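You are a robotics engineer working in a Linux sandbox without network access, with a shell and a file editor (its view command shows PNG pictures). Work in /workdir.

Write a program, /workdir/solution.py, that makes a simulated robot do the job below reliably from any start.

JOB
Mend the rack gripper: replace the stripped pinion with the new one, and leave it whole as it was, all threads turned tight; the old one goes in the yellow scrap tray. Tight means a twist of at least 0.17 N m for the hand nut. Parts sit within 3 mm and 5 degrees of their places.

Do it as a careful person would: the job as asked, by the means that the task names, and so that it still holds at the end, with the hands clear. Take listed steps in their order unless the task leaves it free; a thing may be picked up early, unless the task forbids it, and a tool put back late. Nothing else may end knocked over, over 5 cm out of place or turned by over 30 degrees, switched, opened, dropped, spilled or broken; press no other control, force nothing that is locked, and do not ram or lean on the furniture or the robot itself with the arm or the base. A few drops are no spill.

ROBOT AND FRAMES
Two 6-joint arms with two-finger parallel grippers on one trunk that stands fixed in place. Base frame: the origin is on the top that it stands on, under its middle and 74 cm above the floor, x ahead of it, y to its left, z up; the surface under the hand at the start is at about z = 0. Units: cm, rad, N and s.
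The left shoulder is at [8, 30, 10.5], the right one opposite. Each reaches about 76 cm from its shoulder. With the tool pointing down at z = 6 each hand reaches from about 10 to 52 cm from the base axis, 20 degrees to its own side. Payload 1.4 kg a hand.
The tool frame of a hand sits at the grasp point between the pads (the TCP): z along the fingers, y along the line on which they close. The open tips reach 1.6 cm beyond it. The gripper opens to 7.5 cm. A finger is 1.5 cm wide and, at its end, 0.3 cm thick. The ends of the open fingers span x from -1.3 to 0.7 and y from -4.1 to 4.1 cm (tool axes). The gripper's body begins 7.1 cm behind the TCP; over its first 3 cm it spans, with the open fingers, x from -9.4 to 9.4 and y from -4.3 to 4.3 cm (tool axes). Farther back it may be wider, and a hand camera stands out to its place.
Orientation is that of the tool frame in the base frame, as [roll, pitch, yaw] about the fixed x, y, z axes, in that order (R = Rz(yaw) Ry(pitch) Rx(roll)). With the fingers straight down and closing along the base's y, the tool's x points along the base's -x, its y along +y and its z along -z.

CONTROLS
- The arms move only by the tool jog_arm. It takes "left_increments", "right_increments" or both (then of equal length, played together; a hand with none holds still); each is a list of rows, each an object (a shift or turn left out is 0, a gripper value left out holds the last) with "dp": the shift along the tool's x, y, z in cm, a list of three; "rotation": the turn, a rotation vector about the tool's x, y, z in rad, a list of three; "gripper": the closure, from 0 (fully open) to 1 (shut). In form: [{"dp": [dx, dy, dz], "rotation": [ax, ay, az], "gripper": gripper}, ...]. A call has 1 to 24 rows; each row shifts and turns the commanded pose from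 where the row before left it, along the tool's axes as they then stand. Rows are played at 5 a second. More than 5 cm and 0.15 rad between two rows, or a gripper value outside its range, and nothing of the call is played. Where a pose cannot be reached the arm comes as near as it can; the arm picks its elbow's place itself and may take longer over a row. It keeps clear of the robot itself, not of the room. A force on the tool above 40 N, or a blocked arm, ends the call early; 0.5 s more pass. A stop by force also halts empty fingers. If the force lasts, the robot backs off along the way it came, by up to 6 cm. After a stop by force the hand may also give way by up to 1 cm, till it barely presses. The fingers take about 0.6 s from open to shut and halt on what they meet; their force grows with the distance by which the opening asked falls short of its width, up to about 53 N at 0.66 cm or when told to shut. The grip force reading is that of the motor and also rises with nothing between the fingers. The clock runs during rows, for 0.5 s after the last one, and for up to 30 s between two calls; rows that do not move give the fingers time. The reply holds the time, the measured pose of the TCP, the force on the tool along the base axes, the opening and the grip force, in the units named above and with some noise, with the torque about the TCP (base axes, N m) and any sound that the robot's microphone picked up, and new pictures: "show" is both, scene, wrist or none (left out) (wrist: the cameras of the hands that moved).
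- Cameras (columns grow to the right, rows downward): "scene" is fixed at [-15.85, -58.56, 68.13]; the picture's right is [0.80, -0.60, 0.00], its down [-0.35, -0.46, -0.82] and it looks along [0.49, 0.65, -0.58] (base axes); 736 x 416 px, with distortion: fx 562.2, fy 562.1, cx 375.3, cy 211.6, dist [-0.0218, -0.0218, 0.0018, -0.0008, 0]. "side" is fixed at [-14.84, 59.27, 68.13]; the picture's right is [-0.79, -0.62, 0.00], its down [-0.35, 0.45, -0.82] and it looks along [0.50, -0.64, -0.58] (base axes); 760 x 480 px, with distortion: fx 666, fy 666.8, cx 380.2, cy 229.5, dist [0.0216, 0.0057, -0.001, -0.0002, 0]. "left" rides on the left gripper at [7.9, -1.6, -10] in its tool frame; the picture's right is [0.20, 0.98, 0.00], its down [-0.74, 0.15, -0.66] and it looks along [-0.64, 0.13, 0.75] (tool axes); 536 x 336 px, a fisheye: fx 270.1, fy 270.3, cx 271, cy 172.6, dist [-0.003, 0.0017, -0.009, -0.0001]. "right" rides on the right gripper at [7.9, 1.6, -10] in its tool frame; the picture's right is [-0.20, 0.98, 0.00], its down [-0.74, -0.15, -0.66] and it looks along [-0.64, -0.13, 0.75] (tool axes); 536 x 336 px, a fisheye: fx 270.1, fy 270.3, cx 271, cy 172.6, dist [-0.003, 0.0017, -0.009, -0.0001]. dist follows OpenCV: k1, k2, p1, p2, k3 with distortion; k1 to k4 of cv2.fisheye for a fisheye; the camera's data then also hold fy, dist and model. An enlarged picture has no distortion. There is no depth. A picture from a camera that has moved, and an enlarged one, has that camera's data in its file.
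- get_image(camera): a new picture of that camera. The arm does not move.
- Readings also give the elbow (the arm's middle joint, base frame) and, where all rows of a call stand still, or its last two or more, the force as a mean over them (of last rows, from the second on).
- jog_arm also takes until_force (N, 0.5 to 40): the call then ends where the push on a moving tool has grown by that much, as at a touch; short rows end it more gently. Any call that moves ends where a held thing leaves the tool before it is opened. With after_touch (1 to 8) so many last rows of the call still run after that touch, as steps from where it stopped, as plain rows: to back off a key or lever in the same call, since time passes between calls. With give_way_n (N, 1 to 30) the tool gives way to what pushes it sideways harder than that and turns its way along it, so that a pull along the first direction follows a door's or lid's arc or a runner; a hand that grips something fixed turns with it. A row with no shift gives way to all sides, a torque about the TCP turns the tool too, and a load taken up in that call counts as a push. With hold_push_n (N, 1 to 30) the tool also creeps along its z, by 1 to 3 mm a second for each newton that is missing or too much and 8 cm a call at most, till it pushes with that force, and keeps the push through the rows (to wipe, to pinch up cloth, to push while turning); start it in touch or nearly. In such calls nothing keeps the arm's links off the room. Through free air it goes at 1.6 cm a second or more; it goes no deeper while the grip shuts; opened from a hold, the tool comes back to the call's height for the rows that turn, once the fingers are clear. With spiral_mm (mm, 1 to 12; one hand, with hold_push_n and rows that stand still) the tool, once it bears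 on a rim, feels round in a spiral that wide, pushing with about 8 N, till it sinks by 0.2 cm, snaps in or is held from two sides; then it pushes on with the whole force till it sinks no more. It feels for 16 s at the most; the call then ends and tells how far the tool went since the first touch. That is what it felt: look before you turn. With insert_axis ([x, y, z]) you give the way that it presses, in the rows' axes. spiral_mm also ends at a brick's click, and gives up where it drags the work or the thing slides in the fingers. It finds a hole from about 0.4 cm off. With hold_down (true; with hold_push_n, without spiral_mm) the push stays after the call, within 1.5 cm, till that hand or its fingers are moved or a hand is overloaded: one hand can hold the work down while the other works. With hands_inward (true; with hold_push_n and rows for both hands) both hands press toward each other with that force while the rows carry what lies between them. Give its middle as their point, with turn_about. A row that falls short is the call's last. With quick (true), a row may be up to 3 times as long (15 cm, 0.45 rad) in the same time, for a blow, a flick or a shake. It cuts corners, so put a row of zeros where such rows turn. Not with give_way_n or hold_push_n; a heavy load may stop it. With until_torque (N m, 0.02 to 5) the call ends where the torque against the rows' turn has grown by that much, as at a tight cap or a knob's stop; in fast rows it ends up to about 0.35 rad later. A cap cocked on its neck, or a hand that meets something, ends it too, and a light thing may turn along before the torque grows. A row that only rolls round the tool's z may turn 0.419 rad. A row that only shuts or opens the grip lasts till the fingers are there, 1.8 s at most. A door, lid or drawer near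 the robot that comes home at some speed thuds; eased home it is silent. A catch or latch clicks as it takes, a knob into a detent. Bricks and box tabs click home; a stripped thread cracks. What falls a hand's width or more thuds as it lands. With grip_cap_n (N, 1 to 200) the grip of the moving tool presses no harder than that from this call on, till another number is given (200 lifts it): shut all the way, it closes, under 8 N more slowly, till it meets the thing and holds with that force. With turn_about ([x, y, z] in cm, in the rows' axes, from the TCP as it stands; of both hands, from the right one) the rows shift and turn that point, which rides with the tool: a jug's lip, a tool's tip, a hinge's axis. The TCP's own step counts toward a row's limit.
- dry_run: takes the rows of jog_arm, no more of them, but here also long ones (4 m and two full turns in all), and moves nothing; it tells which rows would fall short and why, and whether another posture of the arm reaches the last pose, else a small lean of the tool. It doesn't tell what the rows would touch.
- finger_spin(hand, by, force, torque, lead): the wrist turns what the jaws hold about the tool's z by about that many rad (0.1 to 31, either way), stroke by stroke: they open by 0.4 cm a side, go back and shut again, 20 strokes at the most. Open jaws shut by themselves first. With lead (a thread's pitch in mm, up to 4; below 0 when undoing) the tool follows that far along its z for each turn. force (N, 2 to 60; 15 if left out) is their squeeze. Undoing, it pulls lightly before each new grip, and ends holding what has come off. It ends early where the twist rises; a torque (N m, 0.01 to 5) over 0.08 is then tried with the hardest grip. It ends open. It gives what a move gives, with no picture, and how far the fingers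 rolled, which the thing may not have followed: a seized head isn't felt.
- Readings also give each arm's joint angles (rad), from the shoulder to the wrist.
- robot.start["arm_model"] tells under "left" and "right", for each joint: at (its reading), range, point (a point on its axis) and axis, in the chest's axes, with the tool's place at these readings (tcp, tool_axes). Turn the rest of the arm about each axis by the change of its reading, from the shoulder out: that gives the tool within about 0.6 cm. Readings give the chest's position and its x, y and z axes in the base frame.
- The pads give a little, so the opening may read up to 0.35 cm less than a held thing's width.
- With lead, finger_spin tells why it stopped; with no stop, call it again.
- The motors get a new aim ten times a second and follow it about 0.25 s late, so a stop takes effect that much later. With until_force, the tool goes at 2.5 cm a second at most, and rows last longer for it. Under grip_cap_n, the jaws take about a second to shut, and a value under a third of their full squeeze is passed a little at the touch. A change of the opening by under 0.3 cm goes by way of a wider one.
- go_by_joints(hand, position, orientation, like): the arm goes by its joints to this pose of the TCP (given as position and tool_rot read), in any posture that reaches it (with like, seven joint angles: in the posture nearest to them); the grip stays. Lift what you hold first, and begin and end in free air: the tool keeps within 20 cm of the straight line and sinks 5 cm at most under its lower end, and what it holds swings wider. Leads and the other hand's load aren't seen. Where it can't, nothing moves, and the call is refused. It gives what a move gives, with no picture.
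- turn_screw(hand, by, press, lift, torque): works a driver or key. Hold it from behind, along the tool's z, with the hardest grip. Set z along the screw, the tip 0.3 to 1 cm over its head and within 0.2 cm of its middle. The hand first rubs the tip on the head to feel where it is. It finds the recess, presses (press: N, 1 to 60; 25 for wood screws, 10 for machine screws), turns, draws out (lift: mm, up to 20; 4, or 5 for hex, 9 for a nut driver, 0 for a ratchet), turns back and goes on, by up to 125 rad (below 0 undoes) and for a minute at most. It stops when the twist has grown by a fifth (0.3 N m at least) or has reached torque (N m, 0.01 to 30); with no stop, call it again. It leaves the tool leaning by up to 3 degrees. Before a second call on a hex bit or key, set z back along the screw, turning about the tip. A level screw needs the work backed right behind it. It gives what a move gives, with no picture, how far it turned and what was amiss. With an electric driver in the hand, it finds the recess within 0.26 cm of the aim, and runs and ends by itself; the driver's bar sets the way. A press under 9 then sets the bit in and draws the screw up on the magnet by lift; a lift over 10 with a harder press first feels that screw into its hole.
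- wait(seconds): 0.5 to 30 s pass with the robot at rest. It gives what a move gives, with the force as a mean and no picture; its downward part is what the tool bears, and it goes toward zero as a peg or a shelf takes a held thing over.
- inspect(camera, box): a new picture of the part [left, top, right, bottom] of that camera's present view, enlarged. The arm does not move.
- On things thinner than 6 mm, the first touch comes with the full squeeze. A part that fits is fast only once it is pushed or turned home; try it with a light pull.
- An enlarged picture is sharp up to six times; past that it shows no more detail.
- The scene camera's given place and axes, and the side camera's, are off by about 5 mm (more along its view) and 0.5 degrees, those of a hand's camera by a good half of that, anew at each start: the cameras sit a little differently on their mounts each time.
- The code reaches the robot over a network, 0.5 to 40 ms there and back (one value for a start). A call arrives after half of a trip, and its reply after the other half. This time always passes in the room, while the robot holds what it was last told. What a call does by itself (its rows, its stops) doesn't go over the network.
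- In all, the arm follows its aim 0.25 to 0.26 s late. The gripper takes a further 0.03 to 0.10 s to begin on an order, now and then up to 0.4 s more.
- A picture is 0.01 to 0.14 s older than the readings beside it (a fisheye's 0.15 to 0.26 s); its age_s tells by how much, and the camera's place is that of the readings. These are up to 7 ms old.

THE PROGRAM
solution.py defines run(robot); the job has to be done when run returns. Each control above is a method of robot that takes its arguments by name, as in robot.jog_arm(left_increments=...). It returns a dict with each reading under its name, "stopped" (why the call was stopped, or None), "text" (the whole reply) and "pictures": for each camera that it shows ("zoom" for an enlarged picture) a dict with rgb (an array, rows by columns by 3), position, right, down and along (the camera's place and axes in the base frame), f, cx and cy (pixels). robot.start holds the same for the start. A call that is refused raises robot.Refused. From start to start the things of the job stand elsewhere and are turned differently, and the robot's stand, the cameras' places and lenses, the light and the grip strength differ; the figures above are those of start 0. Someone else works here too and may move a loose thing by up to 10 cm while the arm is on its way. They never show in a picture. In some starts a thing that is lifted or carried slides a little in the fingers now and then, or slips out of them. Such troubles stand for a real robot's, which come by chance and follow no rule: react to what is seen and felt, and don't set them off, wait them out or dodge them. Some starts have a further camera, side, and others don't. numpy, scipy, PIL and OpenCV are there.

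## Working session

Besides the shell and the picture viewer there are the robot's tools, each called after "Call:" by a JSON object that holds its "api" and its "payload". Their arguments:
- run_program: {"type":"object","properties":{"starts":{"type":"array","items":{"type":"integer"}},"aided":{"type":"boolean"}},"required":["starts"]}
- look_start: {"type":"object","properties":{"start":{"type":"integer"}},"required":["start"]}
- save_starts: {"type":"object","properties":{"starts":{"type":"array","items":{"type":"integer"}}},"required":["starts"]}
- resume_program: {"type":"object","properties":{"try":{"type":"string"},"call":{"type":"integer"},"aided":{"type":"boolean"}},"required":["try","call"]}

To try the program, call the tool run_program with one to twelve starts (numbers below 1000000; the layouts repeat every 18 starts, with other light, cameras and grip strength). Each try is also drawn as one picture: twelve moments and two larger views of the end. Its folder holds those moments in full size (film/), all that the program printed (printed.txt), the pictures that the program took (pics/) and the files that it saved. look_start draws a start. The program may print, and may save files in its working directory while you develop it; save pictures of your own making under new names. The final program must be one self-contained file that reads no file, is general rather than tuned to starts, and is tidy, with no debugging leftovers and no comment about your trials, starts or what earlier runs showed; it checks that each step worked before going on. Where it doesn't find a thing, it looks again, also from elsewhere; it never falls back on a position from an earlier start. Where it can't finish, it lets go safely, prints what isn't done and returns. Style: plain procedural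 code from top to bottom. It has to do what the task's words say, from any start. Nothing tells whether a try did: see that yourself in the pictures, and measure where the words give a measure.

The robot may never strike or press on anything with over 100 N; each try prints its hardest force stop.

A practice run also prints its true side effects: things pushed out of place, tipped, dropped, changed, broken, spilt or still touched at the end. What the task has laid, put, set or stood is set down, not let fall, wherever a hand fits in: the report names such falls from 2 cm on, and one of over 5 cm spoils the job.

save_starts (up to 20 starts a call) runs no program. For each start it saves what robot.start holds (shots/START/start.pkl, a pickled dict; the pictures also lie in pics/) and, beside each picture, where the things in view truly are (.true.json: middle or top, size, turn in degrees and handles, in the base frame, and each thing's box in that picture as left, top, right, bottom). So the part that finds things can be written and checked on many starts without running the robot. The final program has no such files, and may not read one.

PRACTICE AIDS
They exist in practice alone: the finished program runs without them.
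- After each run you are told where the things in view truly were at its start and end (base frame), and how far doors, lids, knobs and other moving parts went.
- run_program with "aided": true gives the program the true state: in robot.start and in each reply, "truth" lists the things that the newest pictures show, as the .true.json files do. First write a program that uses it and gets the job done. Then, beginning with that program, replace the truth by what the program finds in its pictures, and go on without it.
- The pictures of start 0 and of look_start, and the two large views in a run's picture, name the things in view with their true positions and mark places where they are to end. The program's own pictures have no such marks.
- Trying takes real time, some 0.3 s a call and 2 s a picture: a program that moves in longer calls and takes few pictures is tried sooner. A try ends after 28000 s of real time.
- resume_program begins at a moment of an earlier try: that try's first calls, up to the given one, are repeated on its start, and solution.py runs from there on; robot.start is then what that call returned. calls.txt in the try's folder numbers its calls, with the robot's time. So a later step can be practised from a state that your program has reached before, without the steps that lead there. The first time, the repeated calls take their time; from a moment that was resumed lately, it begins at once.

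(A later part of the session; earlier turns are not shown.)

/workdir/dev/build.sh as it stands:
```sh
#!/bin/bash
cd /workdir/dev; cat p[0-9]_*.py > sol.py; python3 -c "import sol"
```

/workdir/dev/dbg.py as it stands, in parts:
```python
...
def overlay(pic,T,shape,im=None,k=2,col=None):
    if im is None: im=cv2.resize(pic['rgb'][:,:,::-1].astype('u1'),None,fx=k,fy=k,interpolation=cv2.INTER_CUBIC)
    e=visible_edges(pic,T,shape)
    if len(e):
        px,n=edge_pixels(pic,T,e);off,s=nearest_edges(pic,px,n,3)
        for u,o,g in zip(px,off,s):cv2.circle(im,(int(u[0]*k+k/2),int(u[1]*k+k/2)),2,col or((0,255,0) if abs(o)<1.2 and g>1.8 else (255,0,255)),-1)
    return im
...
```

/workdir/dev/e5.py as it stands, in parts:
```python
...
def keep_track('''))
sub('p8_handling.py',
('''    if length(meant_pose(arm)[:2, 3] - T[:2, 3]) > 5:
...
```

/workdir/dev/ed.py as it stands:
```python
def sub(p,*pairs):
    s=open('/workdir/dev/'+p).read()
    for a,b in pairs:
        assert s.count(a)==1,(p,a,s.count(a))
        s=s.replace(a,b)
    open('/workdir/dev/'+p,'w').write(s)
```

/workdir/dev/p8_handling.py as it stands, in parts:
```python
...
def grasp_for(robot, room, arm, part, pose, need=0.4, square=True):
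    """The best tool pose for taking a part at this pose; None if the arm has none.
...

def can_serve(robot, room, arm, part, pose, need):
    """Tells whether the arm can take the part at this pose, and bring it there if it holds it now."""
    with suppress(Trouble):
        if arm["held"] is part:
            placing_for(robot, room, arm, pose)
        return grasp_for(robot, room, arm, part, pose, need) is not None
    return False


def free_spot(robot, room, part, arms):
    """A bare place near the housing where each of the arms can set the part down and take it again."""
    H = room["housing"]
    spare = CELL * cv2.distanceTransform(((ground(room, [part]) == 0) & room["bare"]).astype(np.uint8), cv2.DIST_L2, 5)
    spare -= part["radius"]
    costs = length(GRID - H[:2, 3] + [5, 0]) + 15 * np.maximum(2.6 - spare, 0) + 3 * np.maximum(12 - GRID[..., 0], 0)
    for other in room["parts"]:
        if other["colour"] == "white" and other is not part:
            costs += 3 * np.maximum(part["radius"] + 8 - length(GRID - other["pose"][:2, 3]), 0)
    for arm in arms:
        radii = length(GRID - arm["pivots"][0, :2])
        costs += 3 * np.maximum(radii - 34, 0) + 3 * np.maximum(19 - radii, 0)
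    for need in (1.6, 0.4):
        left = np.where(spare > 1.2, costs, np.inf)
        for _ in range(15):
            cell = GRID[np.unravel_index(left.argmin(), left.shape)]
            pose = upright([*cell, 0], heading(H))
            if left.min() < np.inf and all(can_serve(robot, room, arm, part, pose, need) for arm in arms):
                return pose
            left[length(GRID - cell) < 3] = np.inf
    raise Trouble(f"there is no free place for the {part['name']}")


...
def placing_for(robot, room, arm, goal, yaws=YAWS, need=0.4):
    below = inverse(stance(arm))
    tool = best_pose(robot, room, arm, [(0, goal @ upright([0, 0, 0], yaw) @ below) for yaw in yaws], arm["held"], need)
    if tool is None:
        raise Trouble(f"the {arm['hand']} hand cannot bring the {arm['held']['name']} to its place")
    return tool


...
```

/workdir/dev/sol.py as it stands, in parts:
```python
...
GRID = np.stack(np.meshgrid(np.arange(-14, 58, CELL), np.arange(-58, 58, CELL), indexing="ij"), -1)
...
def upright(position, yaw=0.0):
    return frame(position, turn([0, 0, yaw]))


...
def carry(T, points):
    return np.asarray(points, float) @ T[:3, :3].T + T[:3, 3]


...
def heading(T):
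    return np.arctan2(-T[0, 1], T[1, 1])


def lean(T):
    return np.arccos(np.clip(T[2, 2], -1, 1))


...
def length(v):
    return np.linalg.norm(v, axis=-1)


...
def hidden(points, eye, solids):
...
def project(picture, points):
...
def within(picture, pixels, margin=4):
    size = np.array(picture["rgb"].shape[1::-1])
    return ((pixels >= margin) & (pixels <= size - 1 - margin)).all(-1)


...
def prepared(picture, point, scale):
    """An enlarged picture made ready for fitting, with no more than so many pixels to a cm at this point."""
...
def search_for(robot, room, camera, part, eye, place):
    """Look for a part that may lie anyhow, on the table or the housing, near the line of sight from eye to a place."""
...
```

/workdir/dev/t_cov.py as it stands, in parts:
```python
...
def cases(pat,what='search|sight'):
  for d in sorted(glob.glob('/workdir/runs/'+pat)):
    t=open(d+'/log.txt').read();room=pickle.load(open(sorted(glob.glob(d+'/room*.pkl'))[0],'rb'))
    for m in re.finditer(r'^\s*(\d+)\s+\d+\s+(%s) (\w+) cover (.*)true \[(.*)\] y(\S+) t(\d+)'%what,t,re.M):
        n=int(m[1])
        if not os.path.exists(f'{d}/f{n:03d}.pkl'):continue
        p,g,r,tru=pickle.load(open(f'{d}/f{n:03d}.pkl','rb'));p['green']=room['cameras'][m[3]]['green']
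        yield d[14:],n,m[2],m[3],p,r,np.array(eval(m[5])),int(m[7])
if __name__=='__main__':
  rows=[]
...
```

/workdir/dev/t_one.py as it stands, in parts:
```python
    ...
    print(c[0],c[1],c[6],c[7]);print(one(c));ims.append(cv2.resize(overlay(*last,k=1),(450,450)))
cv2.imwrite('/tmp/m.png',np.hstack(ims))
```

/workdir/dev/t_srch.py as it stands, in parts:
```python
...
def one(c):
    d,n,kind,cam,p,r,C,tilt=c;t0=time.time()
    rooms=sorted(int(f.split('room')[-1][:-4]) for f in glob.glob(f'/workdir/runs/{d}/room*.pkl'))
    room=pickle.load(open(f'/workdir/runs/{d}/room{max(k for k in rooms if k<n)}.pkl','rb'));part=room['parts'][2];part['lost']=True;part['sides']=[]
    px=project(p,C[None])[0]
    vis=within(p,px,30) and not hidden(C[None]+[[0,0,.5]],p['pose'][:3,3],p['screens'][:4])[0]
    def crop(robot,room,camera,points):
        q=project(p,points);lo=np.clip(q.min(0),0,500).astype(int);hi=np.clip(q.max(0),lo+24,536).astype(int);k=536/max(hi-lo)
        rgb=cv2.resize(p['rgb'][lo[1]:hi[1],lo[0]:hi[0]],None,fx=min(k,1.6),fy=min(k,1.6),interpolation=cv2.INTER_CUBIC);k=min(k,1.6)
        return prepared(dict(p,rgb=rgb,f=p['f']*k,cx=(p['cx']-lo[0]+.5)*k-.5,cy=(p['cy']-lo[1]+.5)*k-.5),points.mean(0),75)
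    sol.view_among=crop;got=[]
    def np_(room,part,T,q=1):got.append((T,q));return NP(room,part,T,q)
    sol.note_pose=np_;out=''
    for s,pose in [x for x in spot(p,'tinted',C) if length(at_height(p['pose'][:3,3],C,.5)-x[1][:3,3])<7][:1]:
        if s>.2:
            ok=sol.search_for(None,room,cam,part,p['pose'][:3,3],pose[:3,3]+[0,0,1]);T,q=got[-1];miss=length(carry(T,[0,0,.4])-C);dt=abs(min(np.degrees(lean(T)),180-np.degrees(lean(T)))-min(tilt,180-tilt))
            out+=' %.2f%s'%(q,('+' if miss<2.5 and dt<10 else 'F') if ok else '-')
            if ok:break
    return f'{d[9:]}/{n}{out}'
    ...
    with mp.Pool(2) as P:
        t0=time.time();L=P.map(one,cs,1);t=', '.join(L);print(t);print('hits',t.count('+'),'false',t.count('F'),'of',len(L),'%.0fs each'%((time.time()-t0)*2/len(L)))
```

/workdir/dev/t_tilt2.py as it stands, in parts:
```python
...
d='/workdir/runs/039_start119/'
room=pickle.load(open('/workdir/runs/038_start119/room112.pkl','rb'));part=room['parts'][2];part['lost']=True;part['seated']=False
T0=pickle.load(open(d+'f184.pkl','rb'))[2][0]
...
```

Call:
{"api": "run_program", "payload": {"starts": [0,3,5,7,13,17], "aided": true}}

```text
start 0: the program ran to its end; ended at 1038 s after 581 calls; force stops 0; side effects: none; picture: runs/040_start0/film.png
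truly, at the start (base frame, cm): finger rack middle [29.7, 6.8, 7.0], turned -90.0 degrees; finger rack middle [28.3, 3.2, 7.0], turned 90.0 degrees; new pinion middle [31.1, 22.9, 1.2], turned -179.0 degrees; gear cover middle [29.0, 5.0, 5.6], turned -90.0 degrees; hand nut middle [25.7, 5.0, 6.6], turned -90.0 degrees; hand nut middle [32.3, 5.0, 6.6], turned -90.0 degrees; stripped pinion middle [29.0, 5.0, 5.3], turned -90.0 degrees; yellow scrap tray top [40.2, -21.9, 0.4], turned -51.0 degrees; scrap tray middle [40.2, -21.9, 1.5], turned -51.0 degrees; leaflet middle [49.6, 12.3, 13.3], turned -92.0 degrees; gripper housing middle [29.0, 5.0, 3.6], turned -90.0 degrees; parts bin middle [62.0, -47.0, 6.3], turned -94.0 degrees; steel parts dish middle [63.0, 55.0, 2.1], turned -90.0 degrees
truly, at the end (base frame, cm): finger rack middle [29.7, 6.9, 7.0], turned -90.0 degrees; finger rack middle [28.3, 3.1, 7.0], turned 90.0 degrees; new pinion middle [31.1, 22.9, 1.2], turned -179.0 degrees; gear cover middle [22.4, 4.4, 4.4], turned -83.0 degrees; hand nut middle [18.8, 4.7, 0.7], turned -87.0 degrees; hand nut middle [18.5, 10.8, 0.7], turned -66.0 degrees; stripped pinion middle [29.0, 5.0, 5.3], turned -87.0 degrees; yellow scrap tray top [40.2, -21.9, 0.4], turned -51.0 degrees; gripper housing middle [29.0, 5.0, 3.6], turned -90.0 degrees; leaflet middle [49.6, 12.3, 13.3], turned -92.0 degrees; scrap tray middle [40.2, -21.9, 1.5], turned -51.0 degrees
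Trouble: the cover slipped out of the fingers
Trouble: the cover slipped out of the fingers
Trouble: the cover slipped out of the fingers
Trouble: the cover slipped out of the fingers
Trouble: the cover slipped out of the fingers
Trouble: the cover slipped out of the fingers
AssertionError('capped')

start 3: the program ran to its end; ended at 1140 s after 805 calls; force stops 0; side effects: grp cover is still touched; picture: runs/040_start3/film.png
truly, at the start (base frame, cm): finger rack middle [24.7, 1.8, 7.0], turned -90.0 degrees; finger rack middle [23.3, -1.8, 7.0], turned 90.0 degrees; new pinion middle [0.7, 19.0, 1.2], turned 170.0 degrees; gear cover middle [24.0, 0.0, 5.6], turned -90.0 degrees; hand nut middle [20.7, 0.0, 6.6], turned -90.0 degrees; hand nut middle [27.3, 0.0, 6.6], turned -90.0 degrees; stripped pinion middle [24.0, 0.0, 5.3], turned -90.0 degrees; yellow scrap tray top [18.4, -20.3, 0.4], turned -79.0 degrees; scrap tray middle [18.4, -20.3, 1.5], turned -79.0 degrees; leaflet middle [46.1, -11.8, 13.3], turned -90.0 degrees; steel parts dish middle [58.0, 50.0, 2.1], turned -90.0 degrees; gripper housing middle [24.0, 0.0, 3.6], turned -90.0 degrees; parts bin middle [57.0, -52.0, 6.3], turned -94.0 degrees
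truly, at the end (base frame, cm): finger rack middle [24.7, 2.1, 7.0], turned -90.0 degrees; finger rack middle [23.3, -1.9, 7.0], turned 90.0 degrees; new pinion middle [0.7, 19.0, 1.2], turned 170.0 degrees; gear cover middle [8.5, -10.3, 2.5], turned 39.0 degrees; hand nut middle [13.3, -6.6, 0.7], turned 168.0 degrees; hand nut middle [13.5, 2.1, 0.7], turned 71.0 degrees; stripped pinion middle [24.0, 0.1, 5.3], turned -82.0 degrees; yellow scrap tray top [18.4, -20.3, 0.4], turned -79.0 degrees; scrap tray middle [18.4, -20.3, 1.5], turned -79.0 degrees; gripper housing middle [24.0, 0.0, 3.6], turned -90.0 degrees; leaflet middle [46.1, -11.8, 13.3], turned -90.0 degrees; steel parts dish middle [58.0, 50.0, 2.1], turned -90.0 degrees
Trouble: the cover slipped out of the fingers
Trouble: the cover slipped out of the fingers
Trouble: the cover slipped out of the fingers
Trouble: the cover slipped out of the fingers
Trouble: the cover slipped out of the fingers
Trouble: the cover slipped out of the fingers
Trouble: the cover slipped out of the fingers
Trouble: the cover cannot be picked up
AssertionError('capped')

start 5: the program ran to its end; ended at 1079 s after 723 calls; force stops 0; side effects: none; picture: runs/040_start5/film.png
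truly, at the start (base frame, cm): finger rack middle [24.7, -3.2, 7.0], turned -90.0 degrees; finger rack middle [23.3, -6.8, 7.0], turned 90.0 degrees; new pinion middle [14.3, 14.0, 1.2], turned 67.0 degrees; gear cover middle [24.0, -5.0, 5.6], turned -90.0 degrees; hand nut middle [20.7, -5.0, 6.6], turned -90.0 degrees; hand nut middle [27.3, -5.0, 6.6], turned -90.0 degrees; stripped pinion middle [24.0, -5.0, 5.3], turned -90.0 degrees; yellow scrap tray top [23.6, -35.0, 0.4], turned -120.0 degrees; scrap tray middle [23.6, -35.0, 1.5], turned -120.0 degrees; steel parts dish middle [58.0, 45.0, 2.1], turned -90.0 degrees; leaflet middle [57.2, -5.3, 13.3], turned -92.0 degrees; gripper housing middle [24.0, -5.0, 3.6], turned -90.0 degrees; parts bin middle [57.0, -57.0, 6.3], turned -94.0 degrees
truly, at the end (base frame, cm): finger rack middle [24.7, -3.2, 7.0], turned -90.0 degrees; finger rack middle [23.3, -7.4, 7.0], turned 90.0 degrees; new pinion middle [14.3, 14.0, 1.2], turned 67.0 degrees; gear cover middle [24.0, -5.6, 7.2], turned -90.0 degrees; hand nut middle [14.2, -2.1, 0.7], turned 81.0 degrees; hand nut middle [13.7, -7.4, 0.7], turned 82.0 degrees; stripped pinion middle [24.0, -5.1, 5.3], turned -90.0 degrees; yellow scrap tray top [23.6, -35.0, 0.4], turned -120.0 degrees; gripper housing middle [24.0, -5.0, 3.6], turned -90.0 degrees; scrap tray middle [23.6, -35.0, 1.5], turned -120.0 degrees; leaflet middle [57.2, -5.3, 13.3], turned -92.0 degrees; steel parts dish middle [58.0, 45.0, 2.1], turned -90.0 degrees
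Trouble: the cover slipped out of the fingers
Trouble: the cover slipped out of the fingers
Trouble: the cover slipped out of the fingers
Trouble: the cover slipped out of the fingers
Trouble: the cover slipped out of the fingers
Trouble: the cover slipped out of the fingers
Trouble: the cover slipped out of the fingers
Trouble: the cover slipped out of the fingers
Trouble: the cover slipped out of the fingers
Trouble: the cover slipped out of the fingers
Trouble: the cover slipped out of the fingers
Trouble: the cover slipped out of the fingers
AssertionError('capped')

start 7: the program ran to its end; ended at 1106 s after 679 calls; force stops 0; side effects: grp cover is still touched; picture: runs/040_start7/film.png
truly, at the start (base frame, cm): finger rack middle [29.7, 6.8, 7.0], turned -90.0 degrees; finger rack middle [28.3, 3.2, 7.0], turned 90.0 degrees; new pinion middle [29.7, 20.4, 1.2], turned -108.0 degrees; gear cover middle [29.0, 5.0, 5.6], turned -90.0 degrees; hand nut middle [25.7, 5.0, 6.6], turned -90.0 degrees; hand nut middle [32.3, 5.0, 6.6], turned -90.0 degrees; stripped pinion middle [29.0, 5.0, 5.3], turned -90.0 degrees; yellow scrap tray top [31.3, -25.7, 0.4], turned -109.0 degrees; leaflet middle [48.1, 12.3, 13.3], turned -90.0 degrees; scrap tray middle [31.3, -25.7, 1.5], turned -109.0 degrees; gripper housing middle [29.0, 5.0, 3.6], turned -90.0 degrees; parts bin middle [62.0, -47.0, 6.3], turned -94.0 degrees; steel parts dish middle [63.0, 55.0, 2.1], turned -90.0 degrees
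truly, at the end (base frame, cm): finger rack middle [30.0, 7.0, 7.0], turned -90.0 degrees; finger rack middle [28.6, 3.0, 7.0], turned 90.0 degrees; new pinion middle [29.7, 20.4, 1.2], turned -108.0 degrees; gear cover middle [15.5, -3.0, 2.6], turned -142.0 degrees; hand nut middle [17.8, 5.5, 0.7], turned -56.0 degrees; hand nut middle [19.5, 10.0, 0.7], turned -132.0 degrees; stripped pinion middle [29.3, 5.1, 5.3], turned -83.0 degrees; yellow scrap tray top [31.3, -25.7, 0.4], turned -109.0 degrees; gripper housing middle [29.3, 5.1, 3.6], turned -91.0 degrees; scrap tray middle [31.3, -25.7, 1.5], turned -109.0 degrees; leaflet middle [48.1, 12.3, 13.3], turned -90.0 degrees; parts bin middle [62.0, -47.0, 6.3], turned -94.0 degrees
Trouble: the cover slipped out of the fingers
Trouble: the cover slipped out of the fingers
Trouble: the cover slipped out of the fingers
Trouble: the cover slipped out of the fingers
Trouble: the cover slipped out of the fingers
Trouble: the cover slipped out of the fingers
Trouble: the fingers met something on their way down to the cover
Trouble: the fingers met something on their way down to the cover
Trouble: the cover slipped out of the fingers
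AssertionError('capped')

start 13: the program ran to its end; ended at 1087 s after 778 calls; force stops 0; side effects: none; picture: runs/040_start13/film.png
truly, at the start (base frame, cm): finger rack middle [29.7, 6.8, 7.0], turned -90.0 degrees; finger rack middle [28.3, 3.2, 7.0], turned 90.0 degrees; new pinion middle [29.1, 23.7, 1.2], turned -11.0 degrees; gear cover middle [29.0, 5.0, 5.6], turned -90.0 degrees; hand nut middle [25.7, 5.0, 6.6], turned -90.0 degrees; hand nut middle [32.3, 5.0, 6.6], turned -90.0 degrees; stripped pinion middle [29.0, 5.0, 5.3], turned -90.0 degrees; yellow scrap tray top [18.9, -17.3, 0.4], turned -75.0 degrees; scrap tray middle [18.9, -17.3, 1.5], turned -75.0 degrees; gripper housing middle [29.0, 5.0, 3.6], turned -90.0 degrees; parts bin middle [62.0, -47.0, 6.3], turned -94.0 degrees; leaflet middle [62.6, -2.1, 13.3], turned -88.0 degrees; steel parts dish middle [63.0, 55.0, 2.1], turned -90.0 degrees
truly, at the end (base frame, cm): finger rack middle [29.7, 7.0, 7.0], turned -90.0 degrees; finger rack middle [28.3, 3.1, 7.0], turned 90.0 degrees; new pinion middle [29.1, 23.7, 1.2], turned -11.0 degrees; gear cover middle [29.0, 5.0, 5.6], turned -90.0 degrees; hand nut middle [16.2, 0.5, 0.7], turned 130.0 degrees; hand nut middle [18.2, 10.6, 0.7], turned -38.0 degrees; stripped pinion middle [29.0, 5.0, 5.3], turned -82.0 degrees; yellow scrap tray top [18.9, -17.3, 0.4], turned -75.0 degrees; gripper housing middle [29.0, 5.0, 3.6], turned -90.0 degrees; scrap tray middle [18.9, -17.3, 1.5], turned -75.0 degrees; leaflet middle [62.6, -2.1, 13.3], turned -88.0 degrees; parts bin middle [62.0, -47.0, 6.3], turned -94.0 degrees
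Trouble: the cover slipped out of the fingers
Trouble: the cover slipped out of the fingers
Trouble: the cover slipped out of the fingers
Trouble: the cover slipped out of the fingers
Trouble: the cover slipped out of the fingers
Trouble: the cover slipped out of the fingers
Trouble: the cover slipped out of the fingers
Trouble: the cover slipped out of the fingers
Trouble: the fingers met something on their way down to the cover
Trouble: the cover slipped out of the fingers
Trouble: the cover slipped out of the fingers
Trouble: the cover slipped out of the fingers
Trouble: the cover slipped out of the fingers
AssertionError('capped')

start 17: the program ran to its end; ended at 1130 s after 795 calls; force stops 0; side effects: none; picture: runs/040_start17/film.png
truly, at the start (base frame, cm): finger rack middle [24.7, 11.8, 7.0], turned -90.0 degrees; finger rack middle [23.3, 8.2, 7.0], turned 90.0 degrees; new pinion middle [8.9, 0.6, 1.2], turned -100.0 degrees; gear cover middle [24.0, 10.0, 5.6], turned -90.0 degrees; hand nut middle [20.7, 10.0, 6.6], turned -90.0 degrees; hand nut middle [27.3, 10.0, 6.6], turned -90.0 degrees; stripped pinion middle [24.0, 10.0, 5.3], turned -90.0 degrees; yellow scrap tray top [20.9, -12.0, 0.4], turned -125.0 degrees; parts bin middle [57.0, -42.0, 6.3], turned -94.0 degrees; gripper housing middle [24.0, 10.0, 3.6], turned -90.0 degrees; scrap tray middle [20.9, -12.0, 1.5], turned -125.0 degrees; leaflet middle [51.2, 1.6, 13.3], turned -75.0 degrees; steel parts dish middle [58.0, 60.0, 2.1], turned -90.0 degrees
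truly, at the end (base frame, cm): finger rack middle [24.6, 12.3, 7.0], turned -91.0 degrees; finger rack middle [23.1, 7.9, 7.0], turned 89.0 degrees; new pinion middle [8.9, 0.6, 1.2], turned -100.0 degrees; gear cover middle [34.8, 14.3, 0.4], turned 120.0 degrees; hand nut middle [14.7, 13.7, 0.7], turned 110.0 degrees; hand nut middle [14.8, 8.3, 0.7], turned 78.0 degrees; stripped pinion middle [23.9, 9.8, 5.3], turned -88.0 degrees; yellow scrap tray top [20.9, -12.0, 0.4], turned -125.0 degrees; gripper housing middle [23.9, 9.8, 3.6], turned -91.0 degrees; leaflet middle [52.4, 1.7, 13.3], turned -78.0 degrees; scrap tray middle [20.9, -12.0, 1.5], turned -125.0 degrees; parts bin middle [57.0, -42.0, 6.3], turned -94.0 degrees
Trouble: the cover slipped out of the fingers
Trouble: the cover slipped out of the fingers
Trouble: the cover slipped out of the fingers
Trouble: the cover slipped out of the fingers
Trouble: the cover slipped out of the fingers
Trouble: the cover slipped out of the fingers
Trouble: the cover slipped out of the fingers
Trouble: the cover slipped out of the fingers
Trouble: the cover slipped out of the fingers
Trouble: the cover slipped out of the fingers
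Trouble: the cover slipped out of the fingers
Trouble: the cover slipped out of the fingers
AssertionError('capped')
```

```bash
cd /workdir && cp dev/old/v27/sol.py solution.py; cat > dev/s_cov.py <<'EOF'
import re,sys,glob
for d in sorted(glob.glob('/workdir/runs/'+sys.argv[1]+'_*')):
    print('==',d[14:]);L=open(d+'/log.txt').read().split('\n');out=''
    for i,l in enumerate(L):
        if 'INJECTED' in l:out+='\n%s inj'%l.split()[0]
        elif '!!!!!' in l:
            w=l.split('!!!!! ')[1].split('|')[0]
            if 'INJECTED' not in ''.join(L[i-3:i]):out+=' !%s(%s)'%(w.split()[2 if 'fingers met' in w else 2],l.split()[0])
            t=next((re.search(r'cover .*true (.*?t\d+)',x) for x in L[i:] if re.search(r'(sight|search) \w+ cover.*true \[',x)),None)
            if t:out+=' '+t[1]
        elif re.search(r'search \w+ cover',l):out+=' S%s%s'%('+' if ') True q' in l or '] True q' in l else '-',re.search(r'q(\S+)',l)[1][1:])
        elif re.search(r'sight \w+ cover True',l):out+=' s+'
        elif 'pick_up' in l:out+=' P'+l.split()[3][0]+('' if l.endswith('True') else '~')
        elif '=====' in l and 'trouble' not in l:out+=' ='+l.split()[0]
    print(out)
EOF
python3 dev/s_cov.py 040 | cut -c1-520
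```

```text
== 040_start0
 =23 =70 =118 Pl
130 inj [29.1, 5.5, 7.2] y-90 t39 S+.57 Pl~ s+ s+ s+ Pl s+ s+ s+ s+ =193 Pl s+ s+ s+
204 inj [17.1, 13.5, 1.3] y-152 t168 S-.22 S-.25 S-.14 S-.12 s+ Pl s+ s+ s+ =248 Pl
261 inj [29.0, 4.9, 5.6] y-90 t180 s+ Pl s+ =299 Pl s+ s+
308 inj [10.4, 9.2, 0.4] y-88 t180 s+ Pl s+ s+ s+ s+ =339 Pl
350 inj [28.9, 5.6, 7.2] y-90 t142 S+.60 Pl~ s+ s+ s+ Pl s+ s+ s+ s+ =412 Pl s+ s+
421 inj [22.4, 4.4, 4.4] y-83 t90 S-.23 S-.20 S-.10 S-.15 S-.21 S-.20 S-.22 S-.32 S-.22 S-.22 S-.22 S-.17 S-.08 S-.19 S-.21 S-.21 S-.44 S-.20 S-.32 S-.32 S-.18 S-.24 S-.36 S-.03 S-.01 S-.06
== 040_start13
 =23 =63 =108 Pl
122 inj [28.9, 5.6, 7.2] y-90 t39 S+.58 Pl~ s+ s+ s+ Pl s+ s+ s+ =192 Pl s+ s+
201 inj [14.6, 2.7, 1.1] y-77 t10 s+ Pl~ s+ s+ s+ Pl s+ s+ s+ =245 Pl
256 inj [29.0, 5.0, 5.6] y-90 t0 s+ Pl s+ =297 Pl s+ s+
306 inj [16.9, -0.5, 1.2] y-19 t170 s+ Pl s+ s+ s+ =342 Pl
353 inj [29.0, 5.0, 5.6] y90 t180 s+ Pl s+ =397 Pl s+ s+
406 inj [18.0, 5.1, 1.3] y85 t161 s+ S+.91 Pl~ s+ s+ s+ Pl s+ s+ s+ =474 Pl
485 inj [29.0, 5.0, 5.6] y90 t180 s+ s+ Pl s+ =529 Pl s+ s+
538 inj [20.2, 5.9, 1.6] y90 t177 s+ Pl~ s+ s+ !met(548) [20.2, 5.9, 1.6] y90 t177 s+ Pl s+ s+ s+ =587 Pl
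598 inj [29.0, 5.0, 5.6] y-90 t180 s+ Pl s+ =642 Pl s+ s+
651 inj [18.5, 5.6, 1.4] y-107 t168 s+ Pl s+ Pr s+ s+ !slipped(683) [17.9, 0.6, 1.5] y-112 t167 s+ Pl~ s+ s+ s+ Pl s+ s+ s+ =744 Pl
755 inj [29.0, 5.0, 5.6] y-90 t180 s+ Pl
== 040_start17
 =23 =67 =110 Pl
124 inj [24.0, 10.6, 7.2] y-90 t39 S+.67 Pl~ s+ s+ s+ Pl s+ s+ s+ =193 Pl s+ s+
202 inj [28.5, 20.8, 1.0] y-91 t12 s+ Pl~ s+ Pl s+ s+ s+ =243 Pl
254 inj [24.0, 10.1, 5.6] y-90 t0 s+ Pl s+ =297 Pl s+ s+
306 inj [32.4, 15.4, 1.0] y-87 t8 s+ Pl~ s+ s+ s+ Pl s+ s+ s+ =375 Pl
388 inj [24.1, 12.3, 6.6] y-92 t23 S+.81 Pl~ s+ s+ s+ Pl s+ s+ s+ =455 Pl s+ s+
464 inj [24.1, 24.0, 0.4] y97 t180 s+ Pl s+ s+ s+ =496 Pl
509 inj [24.0, 9.7, 5.6] y88 t180 s+ Pl s+ =552 Pl s+ s+
565 inj [33.8, 17.4, 0.4] y26 t180 s+ Pl s+ s+ s+ =604 Pl
615 inj [23.9, 9.7, 5.6] y89 t180 s+ Pl s+ =655 Pl s+ s+
668 inj [33.3, 15.4, 1.0] y78 t173 s+ Pl~ s+ s+ s+ Pl s+ s+ s+ =725 Pl
738 inj [23.9, 9.7, 5.6] y89 t180 s+ Pl s+ =779 Pl s+ s+
788 inj [34.8, 14.3, 0.4] y120 t180 s+ Pl~ s+
== 040_start3
 =23 =72 =115 Pr
131 inj [23.8, -0.7, 7.2] y-90 t39 S+.76 Pr~ s+ s+ s+ Pr s+ s+ s+ =196 Pr s+ s+
205 inj [13.4, -1.6, 1.3] y-53 t10 s+ Pr s+ Pr~ s+ s+ s+ Pr s+ s+ s+ =251 Pr
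264 inj [24.0, -0.5, 7.2] y-90 t39 S+.86 Pr~ s+ s+ s+ s+ Pr s+ s+ s+ =332 Pr s+ s+
341 inj [12.4, -1.6, 1.2] y-54 t10 s+ Pr~ s+ s+ s+ Pr s+ s+ s+ s+ =409 Pr
422 inj [24.0, -0.5, 7.2] y-90 t39 S+.87 Pr~ s+ s+ !slipped(456) [23.2, 2.6, 6.6] y-90 t22 S+.60 Pr~ s+ s+ s+ Pr s+ s+ s+ =524 Pr s+ s+
533 inj [13.9, -4.9, 1.6] y82 t16 s+ s+ Pr~ s+ s+ s+ s+ Pr~ s+ s+ s+ Pr~ s+ s+ s+ Pr~ s+ s+ s+ s+ Pr~ s+ s+ s+ Pr~ s+ s+ s+ Pr~ s+ s+ s+ Pr~ s+ s+ s+ !cannot(762) [8.5, -10.1, 0.4] y39 t0 Pr~ s+ s+ s+ Pr~ s+ s+
== 040_start5
 =23 =68 =111 Pr
125 inj [24.0, -4.9, 5.6] y-90 t0 s+ Pr s+ =167 Pr s+ s+ s+
178 inj [25.0, -7.3, 6.7] y90 t156 S+.89 Pr~ s+ s+ s+ Pr s+ s+ s+ =243 Pr
258 inj [24.0, -5.0, 5.6] y89 t180 s+ Pr s+ =304 Pr s+ s+
313 inj [19.2, -18.7, 0.4] y-100 t0 s+ Pr s+ s+ s+ =348 Pr
361 inj [24.0, -5.0, 5.6] y-90 t0 s+ Pr s+ =405 Pr s+ s+
414 inj [23.4, -17.4, 0.4] y75 t180 s+ Pr~ s+ s+ s+ Pr s+ s+ s+ =472 Pr
483 inj [24.1, -5.0, 5.6] y90 t180 s+ Pr s+ =528 Pr s+ s+
537 inj [22.2, -21.6, 0.4] y90 t180 s+ Pr s+ s+ s+ =572 Pr
584 inj [23.8, -5.7, 7.2] y90 t142 s+ Pr~ s+ s+ !slipped(619) [22.9, -21.3, 0.4] y85 t180 s+ Pr s+ s+ s+ s+ =651 Pr s+ s+
660 inj [22.3, -22.1, 0.4] y-85 t0 s+ Pr s+ s+ s+ =709 Pr
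720 inj
== 040_start7
 =25 =70 =114 Pl
126 inj [29.0, 5.5, 7.2] y-90 t39 S+.54 Pl~ s+ s+ s+ s+ s+ Pl s+ s+ s+ =198 Pl s+ s+
207 inj [17.6, 3.6, 1.3] y-81 t20 s+ s+ S+.74 Pl~ s+ s+ s+ Pl s+ s+ s+ =271 Pl
282 inj [29.0, 5.7, 7.2] y-90 t39 S+.49 Pl~ s+ s+ s+ s+ s+ Pl s+ s+ s+ =354 Pl s+ s+
363 inj [21.0, 5.4, 1.6] y-102 t3 s+ Pl~ s+ s+ s+ s+ Pl s+ s+ s+ =410 Pl
421 inj [29.3, 5.7, 7.2] y-91 t39 S+.54 Pl~ s+ s+ s+ Pl s+ s+ s+ =488 Pl s+ s+
497 inj [20.2, 5.0, 1.6] y-86 t3 s+ Pl~ s+ s+ !met(507) [20.2, 5.0, 1.6] y-86 t3 s+ Pl~ s+ s+ !met(528) [20.2, 5.0, 1.6] y-86 t3 s+ Pl~ s+ s+ s+ Pl s+ s+ s+ =597 Pl
608 inj [29.4, 5.6, 7.2] y-91 t39 S+.67 Pl~ s+ s+ s+ s+ s+ s+ s+ Pl s+ s+
```

```bash
cd /workdir && awk '$1>=533 && $1<=640' runs/040_start3/log.txt | grep -v -E "glide|sight s|THING|RACKS" | cut -c1-175 | head -90
```

```text
533   876 INJECTED drop of cover at 4.0 [21.05, -2.35, 13.41]
533   876 !!!!! the cover slipped out of the fingers | nuts [13.2, -6.3, 0.8] y168 t16; [13.5, 2.1, 0.7] y71 t0 | cover [13.9, -4.9, 1.6] y82 t16 | old [24.0, 0.1, 5.3] y-82 t
533   876 ===== trouble real 1461
545   887     travel right [18.88 -6.31 15.5 ] y61.5 t180.0 err [ 0.1  -0.02 -0.35 -0.56  0.61 -0.14]
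548   888   sight right cover True q0.48 c1.00 [13.55 -4.61  0.98] y-7.2 t6.8 true [13.9, -4.9, 1.6] y82 t16
548   888 pick_up right cover 0.4 False
550   896     arrive right [14.29 -4.85  5.3 ] y-7.2 t173.2 err [ 0.22  0.21  0.21 -0.03 -0.06 -0.21]
551   896       best_fit q0.78 [13.63 -4.92  1.14] y-9.3 t15.3
551   896   sight right cover True q0.78 c1.00 [13.63 -4.92  1.14] y-9.3 t15.3 true [13.9, -4.9, 1.6] y82 t16
553   909     arrive right [15.85 -4.26  5.31] y170.7 t164.7 err [ 0.04  0.05 -0.04 -0.04 -0.24 -0.05]
554   909   sight right cover True q0.81 c1.00 [13.51 -5.14  1.23] y-9.2 t15.7 true [13.9, -4.9, 1.6] y82 t16
555   911     arrive right [15.72 -4.44  5.4 ] y170.8 t164.3 err [ 0.01 -0.04 -0.03  0.12  0.22  0.02]
556   911   sight right cover True q0.82 c1.00 [13.51 -5.13  1.23] y-9.2 t15.6 true [13.9, -4.9, 1.6] y82 t16
560   916       dry True [  9.54 -12.41   1.8 ] y127.4 t179.8 r 18.0 roll 0.85
561   916       dry True [  9.54 -12.41   1.8 ] y127.4 t179.8 r 18.0 roll 0.85
561   916 spot cover [  8.  -10.4   0. ] y-1.2 t0.0
562   916       dry True [  9.54 -12.41   1.8 ] y127.4 t179.8 r 18.0 roll 0.85
563   922     travel right [  9.54 -12.41   4.4 ] y127.4 t179.8 err [-0.17 -0.04 -0.06 -0.13  0.05 -0.1 ]
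564   922   hold True q0.79 [-0.09  0.   -0.03  0.58  0.17 -0.46] [  7.78 -10.38   2.57] y-52.3 t0.5 true [8.4, -10.5, 2.9] y39 t1
565   922       dry True [  9.59 -12.49   1.77] y127.0 t179.5 r 17.9 roll 0.85
575   933   sight right cover True q0.76 c1.00 [  8.02 -10.16   0.06] y-52.0 t0.0 true [8.5, -10.2, 0.4] y39 t0
576   933       dry True [  9.62 -12.21   1.81] y128.0 t180.0 r 18.2 roll 0.86
576   933 pick_up right cover 0.4 False
577   933       dry True [  9.62 -12.21   1.81] y128.0 t180.0 r 18.2 roll 0.86
578   933       dry True [  9.62 -12.21   1.81] y128.0 t180.0 r 18.2 roll 0.86
579   936     arrive right [  9.62 -12.21   4.66] y128.0 t180.0 err [ 0.1   0.05 -0.   -0.11  0.06  0.04]
580   936   sight right cover True q0.72 c1.00 [  8.03 -10.11  -0.03] y-52.2 t0.0 true [8.5, -10.2, 0.4] y39 t0
581   936       dry True [  9.63 -12.16   1.72] y127.8 t180.0 r 18.2 roll 0.86
582   939     arrive right [  9.63 -12.16   3.97] y127.8 t180.0 err [ 0.02  0.08  0.03 -0.03 -0.16  0.12]
583   939   sight right cover True q0.73 c1.00 [  8.04 -10.12   0.03] y-52.2 t0.0 true [8.5, -10.2, 0.4] y39 t0
587   943       dry True [  9.57 -12.45   1.67] y127.5 t179.8 r 17.9 roll 0.86
588   943       dry True [  9.57 -12.45   1.67] y127.5 t179.8 r 17.9 roll 0.86
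588   943 spot cover [  8.  -10.4   0. ] y-1.2 t0.0
589   943       dry True [  9.57 -12.45   1.67] y127.5 t179.8 r 17.9 roll 0.86
590   945     travel right [  9.57 -12.45   4.27] y127.5 t179.8 err [-0.01 -0.33 -0.21 -0.36 -0.14 -0.2 ]
591   945   hold True q0.74 [-0.06  0.   -0.04  0.7  -0.37 -0.55] [  7.96 -10.69   2.41] y-52.3 t0.6 true [8.6, -10.8, 2.8] y39 t0
592   945       dry True [  9.6  -12.49   1.65] y127.0 t179.1 r 17.9 roll 0.85
602   956   sight right cover True q0.71 c1.00 [  8.02 -10.13   0.02] y-52.2 t0.0 true [8.6, -10.2, 0.4] y39 t0
603   956       dry True [  9.62 -12.18   1.77] y127.8 t180.0 r 18.2 roll 0.86
603   956 pick_up right cover 0.4 False
604   956       dry True [  9.62 -12.18   1.77] y127.8 t180.0 r 18.2 roll 0.86
605   956       dry True [  9.62 -12.18   1.77] y127.8 t180.0 r 18.2 roll 0.86
606   959     arrive right [  9.62 -12.18   4.62] y127.8 t180.0 err [-0.02  0.28  0.15  0.58  0.08  0.02]
607   959   sight right cover True q0.70 c1.00 [  8.11 -10.12  -0.01] y-52.5 t0.0 true [8.6, -10.2, 0.4] y39 t0
608   959       dry True [  9.69 -12.18   1.74] y127.5 t180.0 r 18.2 roll 0.86
609   962     arrive right [  9.69 -12.18   3.99] y127.5 t180.0 err [-0.01  0.06  0.09 -0.24  0.11 -0.04]
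610   962   sight right cover True q0.70 c1.00 [  8.08 -10.14   0.03] y-52.4 t0.0 true [8.6, -10.2, 0.4] y39 t0
614   967       dry True [  9.6  -12.5    1.65] y127.4 t179.9 r 17.9 roll 0.86
615   967       dry True [  9.6  -12.5    1.65] y127.4 t179.9 r 17.9 roll 0.86
615   967 spot cover [  8.  -10.4   0. ] y-1.2 t0.0
616   967       dry True [  9.6  -12.5    1.65] y127.4 t179.9 r 17.9 roll 0.86
617   968     travel right [  9.6  -12.5    4.25] y127.4 t179.9 err [-0.01 -0.31 -0.27 -0.17 -0.29 -0.21]
618   968   hold True q0.75 [-0.04 -0.    0.01  0.66 -0.33 -0.37] [  7.99 -10.68   2.31] y-52.5 t0.8 true [8.6, -10.8, 2.7] y39 t0
619   968       dry True [  9.62 -12.52   1.67] y127.0 t179.3 r 17.9 roll 0.85
629   979   sight right cover True q0.76 c1.00 [  8.13 -10.27   0.08] y-52.7 t0.0 true [8.6, -10.3, 0.4] y39 t0
630   979       dry True [  9.71 -12.34   1.83] y127.3 t180.0 r 18.1 roll 0.86
630   979 pick_up right cover 0.4 False
631   979       dry True [  9.71 -12.34   1.83] y127.3 t180.0 r 18.1 roll 0.86
632   979       dry True [  9.71 -12.34   1.83] y127.3 t180.0 r 18.1 roll 0.86
633   982     arrive right [  9.71 -12.34   4.68] y127.3 t180.0 err [-0.02  0.18  0.14  0.02  0.16  0.24]
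634   982   sight right cover True q0.74 c1.00 [  8.15 -10.22   0.02] y-52.8 t0.0 true [8.6, -10.3, 0.4] y39 t0
635   982       dry True [  9.72 -12.29   1.77] y127.2 t180.0 r 18.1 roll 0.86
636   985     arrive right [  9.72 -12.29   4.02] y127.2 t180.0 err [ 0.07 -0.04 -0.02  0.02 -0.13  0.32]
637   985   sight right cover True q0.68 c1.00 [  8.05 -10.25   0.01] y-52.3 t0.0 true [8.6, -10.3, 0.4] y39 t0
638   988     arrive right [  9.64 -12.31   4.01] y127.7 t180.0 err [-0.1   0.06  0.08  0.39  0.29 -0.48]
639   988   sight right cover True q0.75 c1.00 [  8.13 -10.25   0.03] y-52.6 t0.0 true [8.6, -10.3, 0.4] y39 t0
```

```bash
cd /workdir/dev && export OMP_NUM_THREADS=1 && python3 - <<'EOF'
from ed import sub
sub('p8_handling.py',
('''def can_serve(robot, room, arm, part, pose, need):
    """Tells whether the arm can take the part at this pose, and bring it there if it holds it now."""
    with suppress(Trouble):
        if arm["held"] is part:
            placing_for(robot, room, arm, pose)
        return grasp_for(robot, room, arm, part, pose, need) is not None
    return False
''','''def can_serve(robot, room, arms, part, pose, need):
    """Tells whether each arm can take the part at this pose, turned as the first would bring it if it holds it now."""
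    with suppress(Trouble):
        if arms[0]["held"] is part:
            pose = upright(pose[:3, 3], heading(placing_for(robot, room, arms[0], pose) @ arms[0]["hold"]))
        return all(grasp_for(robot, room, arm, part, pose, need) is not None for arm in arms)
    return False
'''),
('if left.min() < np.inf and all(can_serve(robot, room, arm, part, pose, need) for arm in arms):','if left.min() < np.inf and can_serve(robot, room, arms, part, pose, need):'),
('''    for other in room["parts"]:
        if other["colour"] == "white" and other is not part:
''','''    costs += 10 * (length(GRID - part["pose"][:2, 3]) < 3)
    for other in room["parts"]:
        if other["colour"] == "white" and other is not part:
'''),
('"""A bare place near the housing where each','"""A fresh, bare place near the housing where each'))
EOF
cd /workdir && bash dev/build.sh && cd dev && cat > t_srch2.py <<'EOF'
from t_cov import *
import multiprocessing as mp
NP=sol.note_pose
def load(pats):
  for pat in pats:
   for d in sorted(glob.glob('/workdir/runs/'+pat)):
    for m in re.finditer(r'^\s*(\d+)\s+\d+\s+search (\w+) cover \[(.*?)\] (\w+) q(\S+).*true \[(.*)\] y(\S+) t(\d+)',open(d+'/log.txt').read(),re.M):
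        yield d,int(m[1]),m[2],np.array(m[3].split(),float),float(m[5]),np.array(eval(m[6])),int(m[8])
def setup(c):
    d,n,cam,place,q0,C,tilt=c
    rooms=sorted(int(f.split('room')[-1][:-4]) for f in glob.glob(d+'/room*.pkl'))
    room=pickle.load(open(f'{d}/room{max(k for k in rooms if k<n)}.pkl' if rooms else '/workdir/runs/038_start119/room112.pkl','rb'));part=room['parts'][2];part.update(lost=True,seated=False,sides=[])
    p=pickle.load(open(f'{d}/f{n:03d}.pkl','rb'))[0];p['green']=room['cameras'][cam]['green']
    return room,part,prepared(p,C,1000)
def one(c):
    d,n,cam,place,q0,C,tilt=c;room,part,p=setup(c);got=[]
    sol.view_among=lambda *a:p
    def np_(room,part,T,q=1):got.append((T,q));return NP(room,part,T,q)
    sol.note_pose=np_
    ok=sol.search_for(None,room,cam,part,p['pose'][:3,3],place);T,q=got[-1];miss=length(carry(T,[0,0,.4])-C);dt=abs(min(np.degrees(lean(T)),180-np.degrees(lean(T)))-min(tilt,180-tilt))
    im=cv2.resize(overlay(p,T,part['shape'],k=1),(300,300));tag=f"{d[-12:].split('start')[1]}/{n} t{min(tilt,180-tilt)} %.2f>%.2f%s"%(q0,q,('+' if miss<2.5 and dt<10 else 'F') if ok else '-')
    cv2.putText(im,tag,(4,16),0,.55,(0,255,255),2)
    return tag,im
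def inside(c):
    p=pickle.load(open(f'{c[0]}/f{c[1]:03d}.pkl','rb'))[0]
    return within(p,project(p,c[5][None])[0],110) and not hidden(c[5][None]+[[0,0,.5]],p['pose'][:3,3],p['screens'][:4])[0]
if __name__=='__main__':
    cs=[c for c in load(['039_*','040_*']) if inside(c)]
    if len(sys.argv)>1:cs=[c for c in cs if eval(sys.argv[1],dict(t=min(c[6],180-c[6]),n=c[1]))]
    with mp.Pool(2) as P:
        t0=time.time();L=P.map(one,cs,1);t=', '.join(l[0] for l in L);print(t);print('hits',t.count('+'),'false',t.count('F'),'of',len(L),'%.0fs each'%((time.time()-t0)*2/len(L)))
    ims=[l[1] for l in L][:36]
    while len(ims)%6:ims.append(ims[0]*0)
    cv2.imwrite('/tmp/m.png',np.vstack([np.hstack(ims[i:i+6]) for i in range(0,len(ims),6)]))
EOF
timeout 560 python3 t_srch2.py
```

```text
119/133 t39 0.25>0.69+, 119/134 t39 0.29>0.73+, 119/135 t39 0.19>0.19-, 119/166 t39 0.18>0.24-, 119/167 t39 0.24>0.22-, 119/168 t39 0.19>0.20-, 119/184 t39 0.76>0.76+, 0/147 t39 0.57>0.57+, 0/367 t38 0.60>0.60+, 0/438 t90 0.23>0.22-, 0/439 t90 0.20>0.19-, 0/440 t90 0.10>0.13-, 0/441 t90 0.15>0.15-, 0/450 t90 0.21>0.19-, 0/451 t90 0.20>0.21-, 0/452 t90 0.22>0.33-, 0/467 t90 0.22>0.22-, 0/483 t90 0.08>0.08-, 0/485 t90 0.21>0.21-, 0/501 t90 0.21>0.21-, 0/503 t90 0.20>0.20-, 0/518 t90 0.32>0.36-, 0/519 t90 0.32>0.35-, 0/521 t90 0.24>0.20-, 0/562 t90 0.36>0.36-, 13/143 t39 0.58>0.60+, 13/427 t19 0.91>0.91+, 17/143 t39 0.67>0.66+, 17/406 t23 0.81>0.81+, 3/151 t39 0.76>0.76+, 3/284 t39 0.86>0.85+, 3/442 t39 0.87>0.87+, 3/478 t22 0.60>0.60+, 5/198 t24 0.89>0.89+, 7/147 t39 0.54>0.54+, 7/228 t20 0.74>0.74+, 7/303 t39 0.49>0.49+, 7/442 t39 0.54>0.44-, 7/629 t39 0.67>0.43-
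hits 17 false 0 of 39 8s each
```

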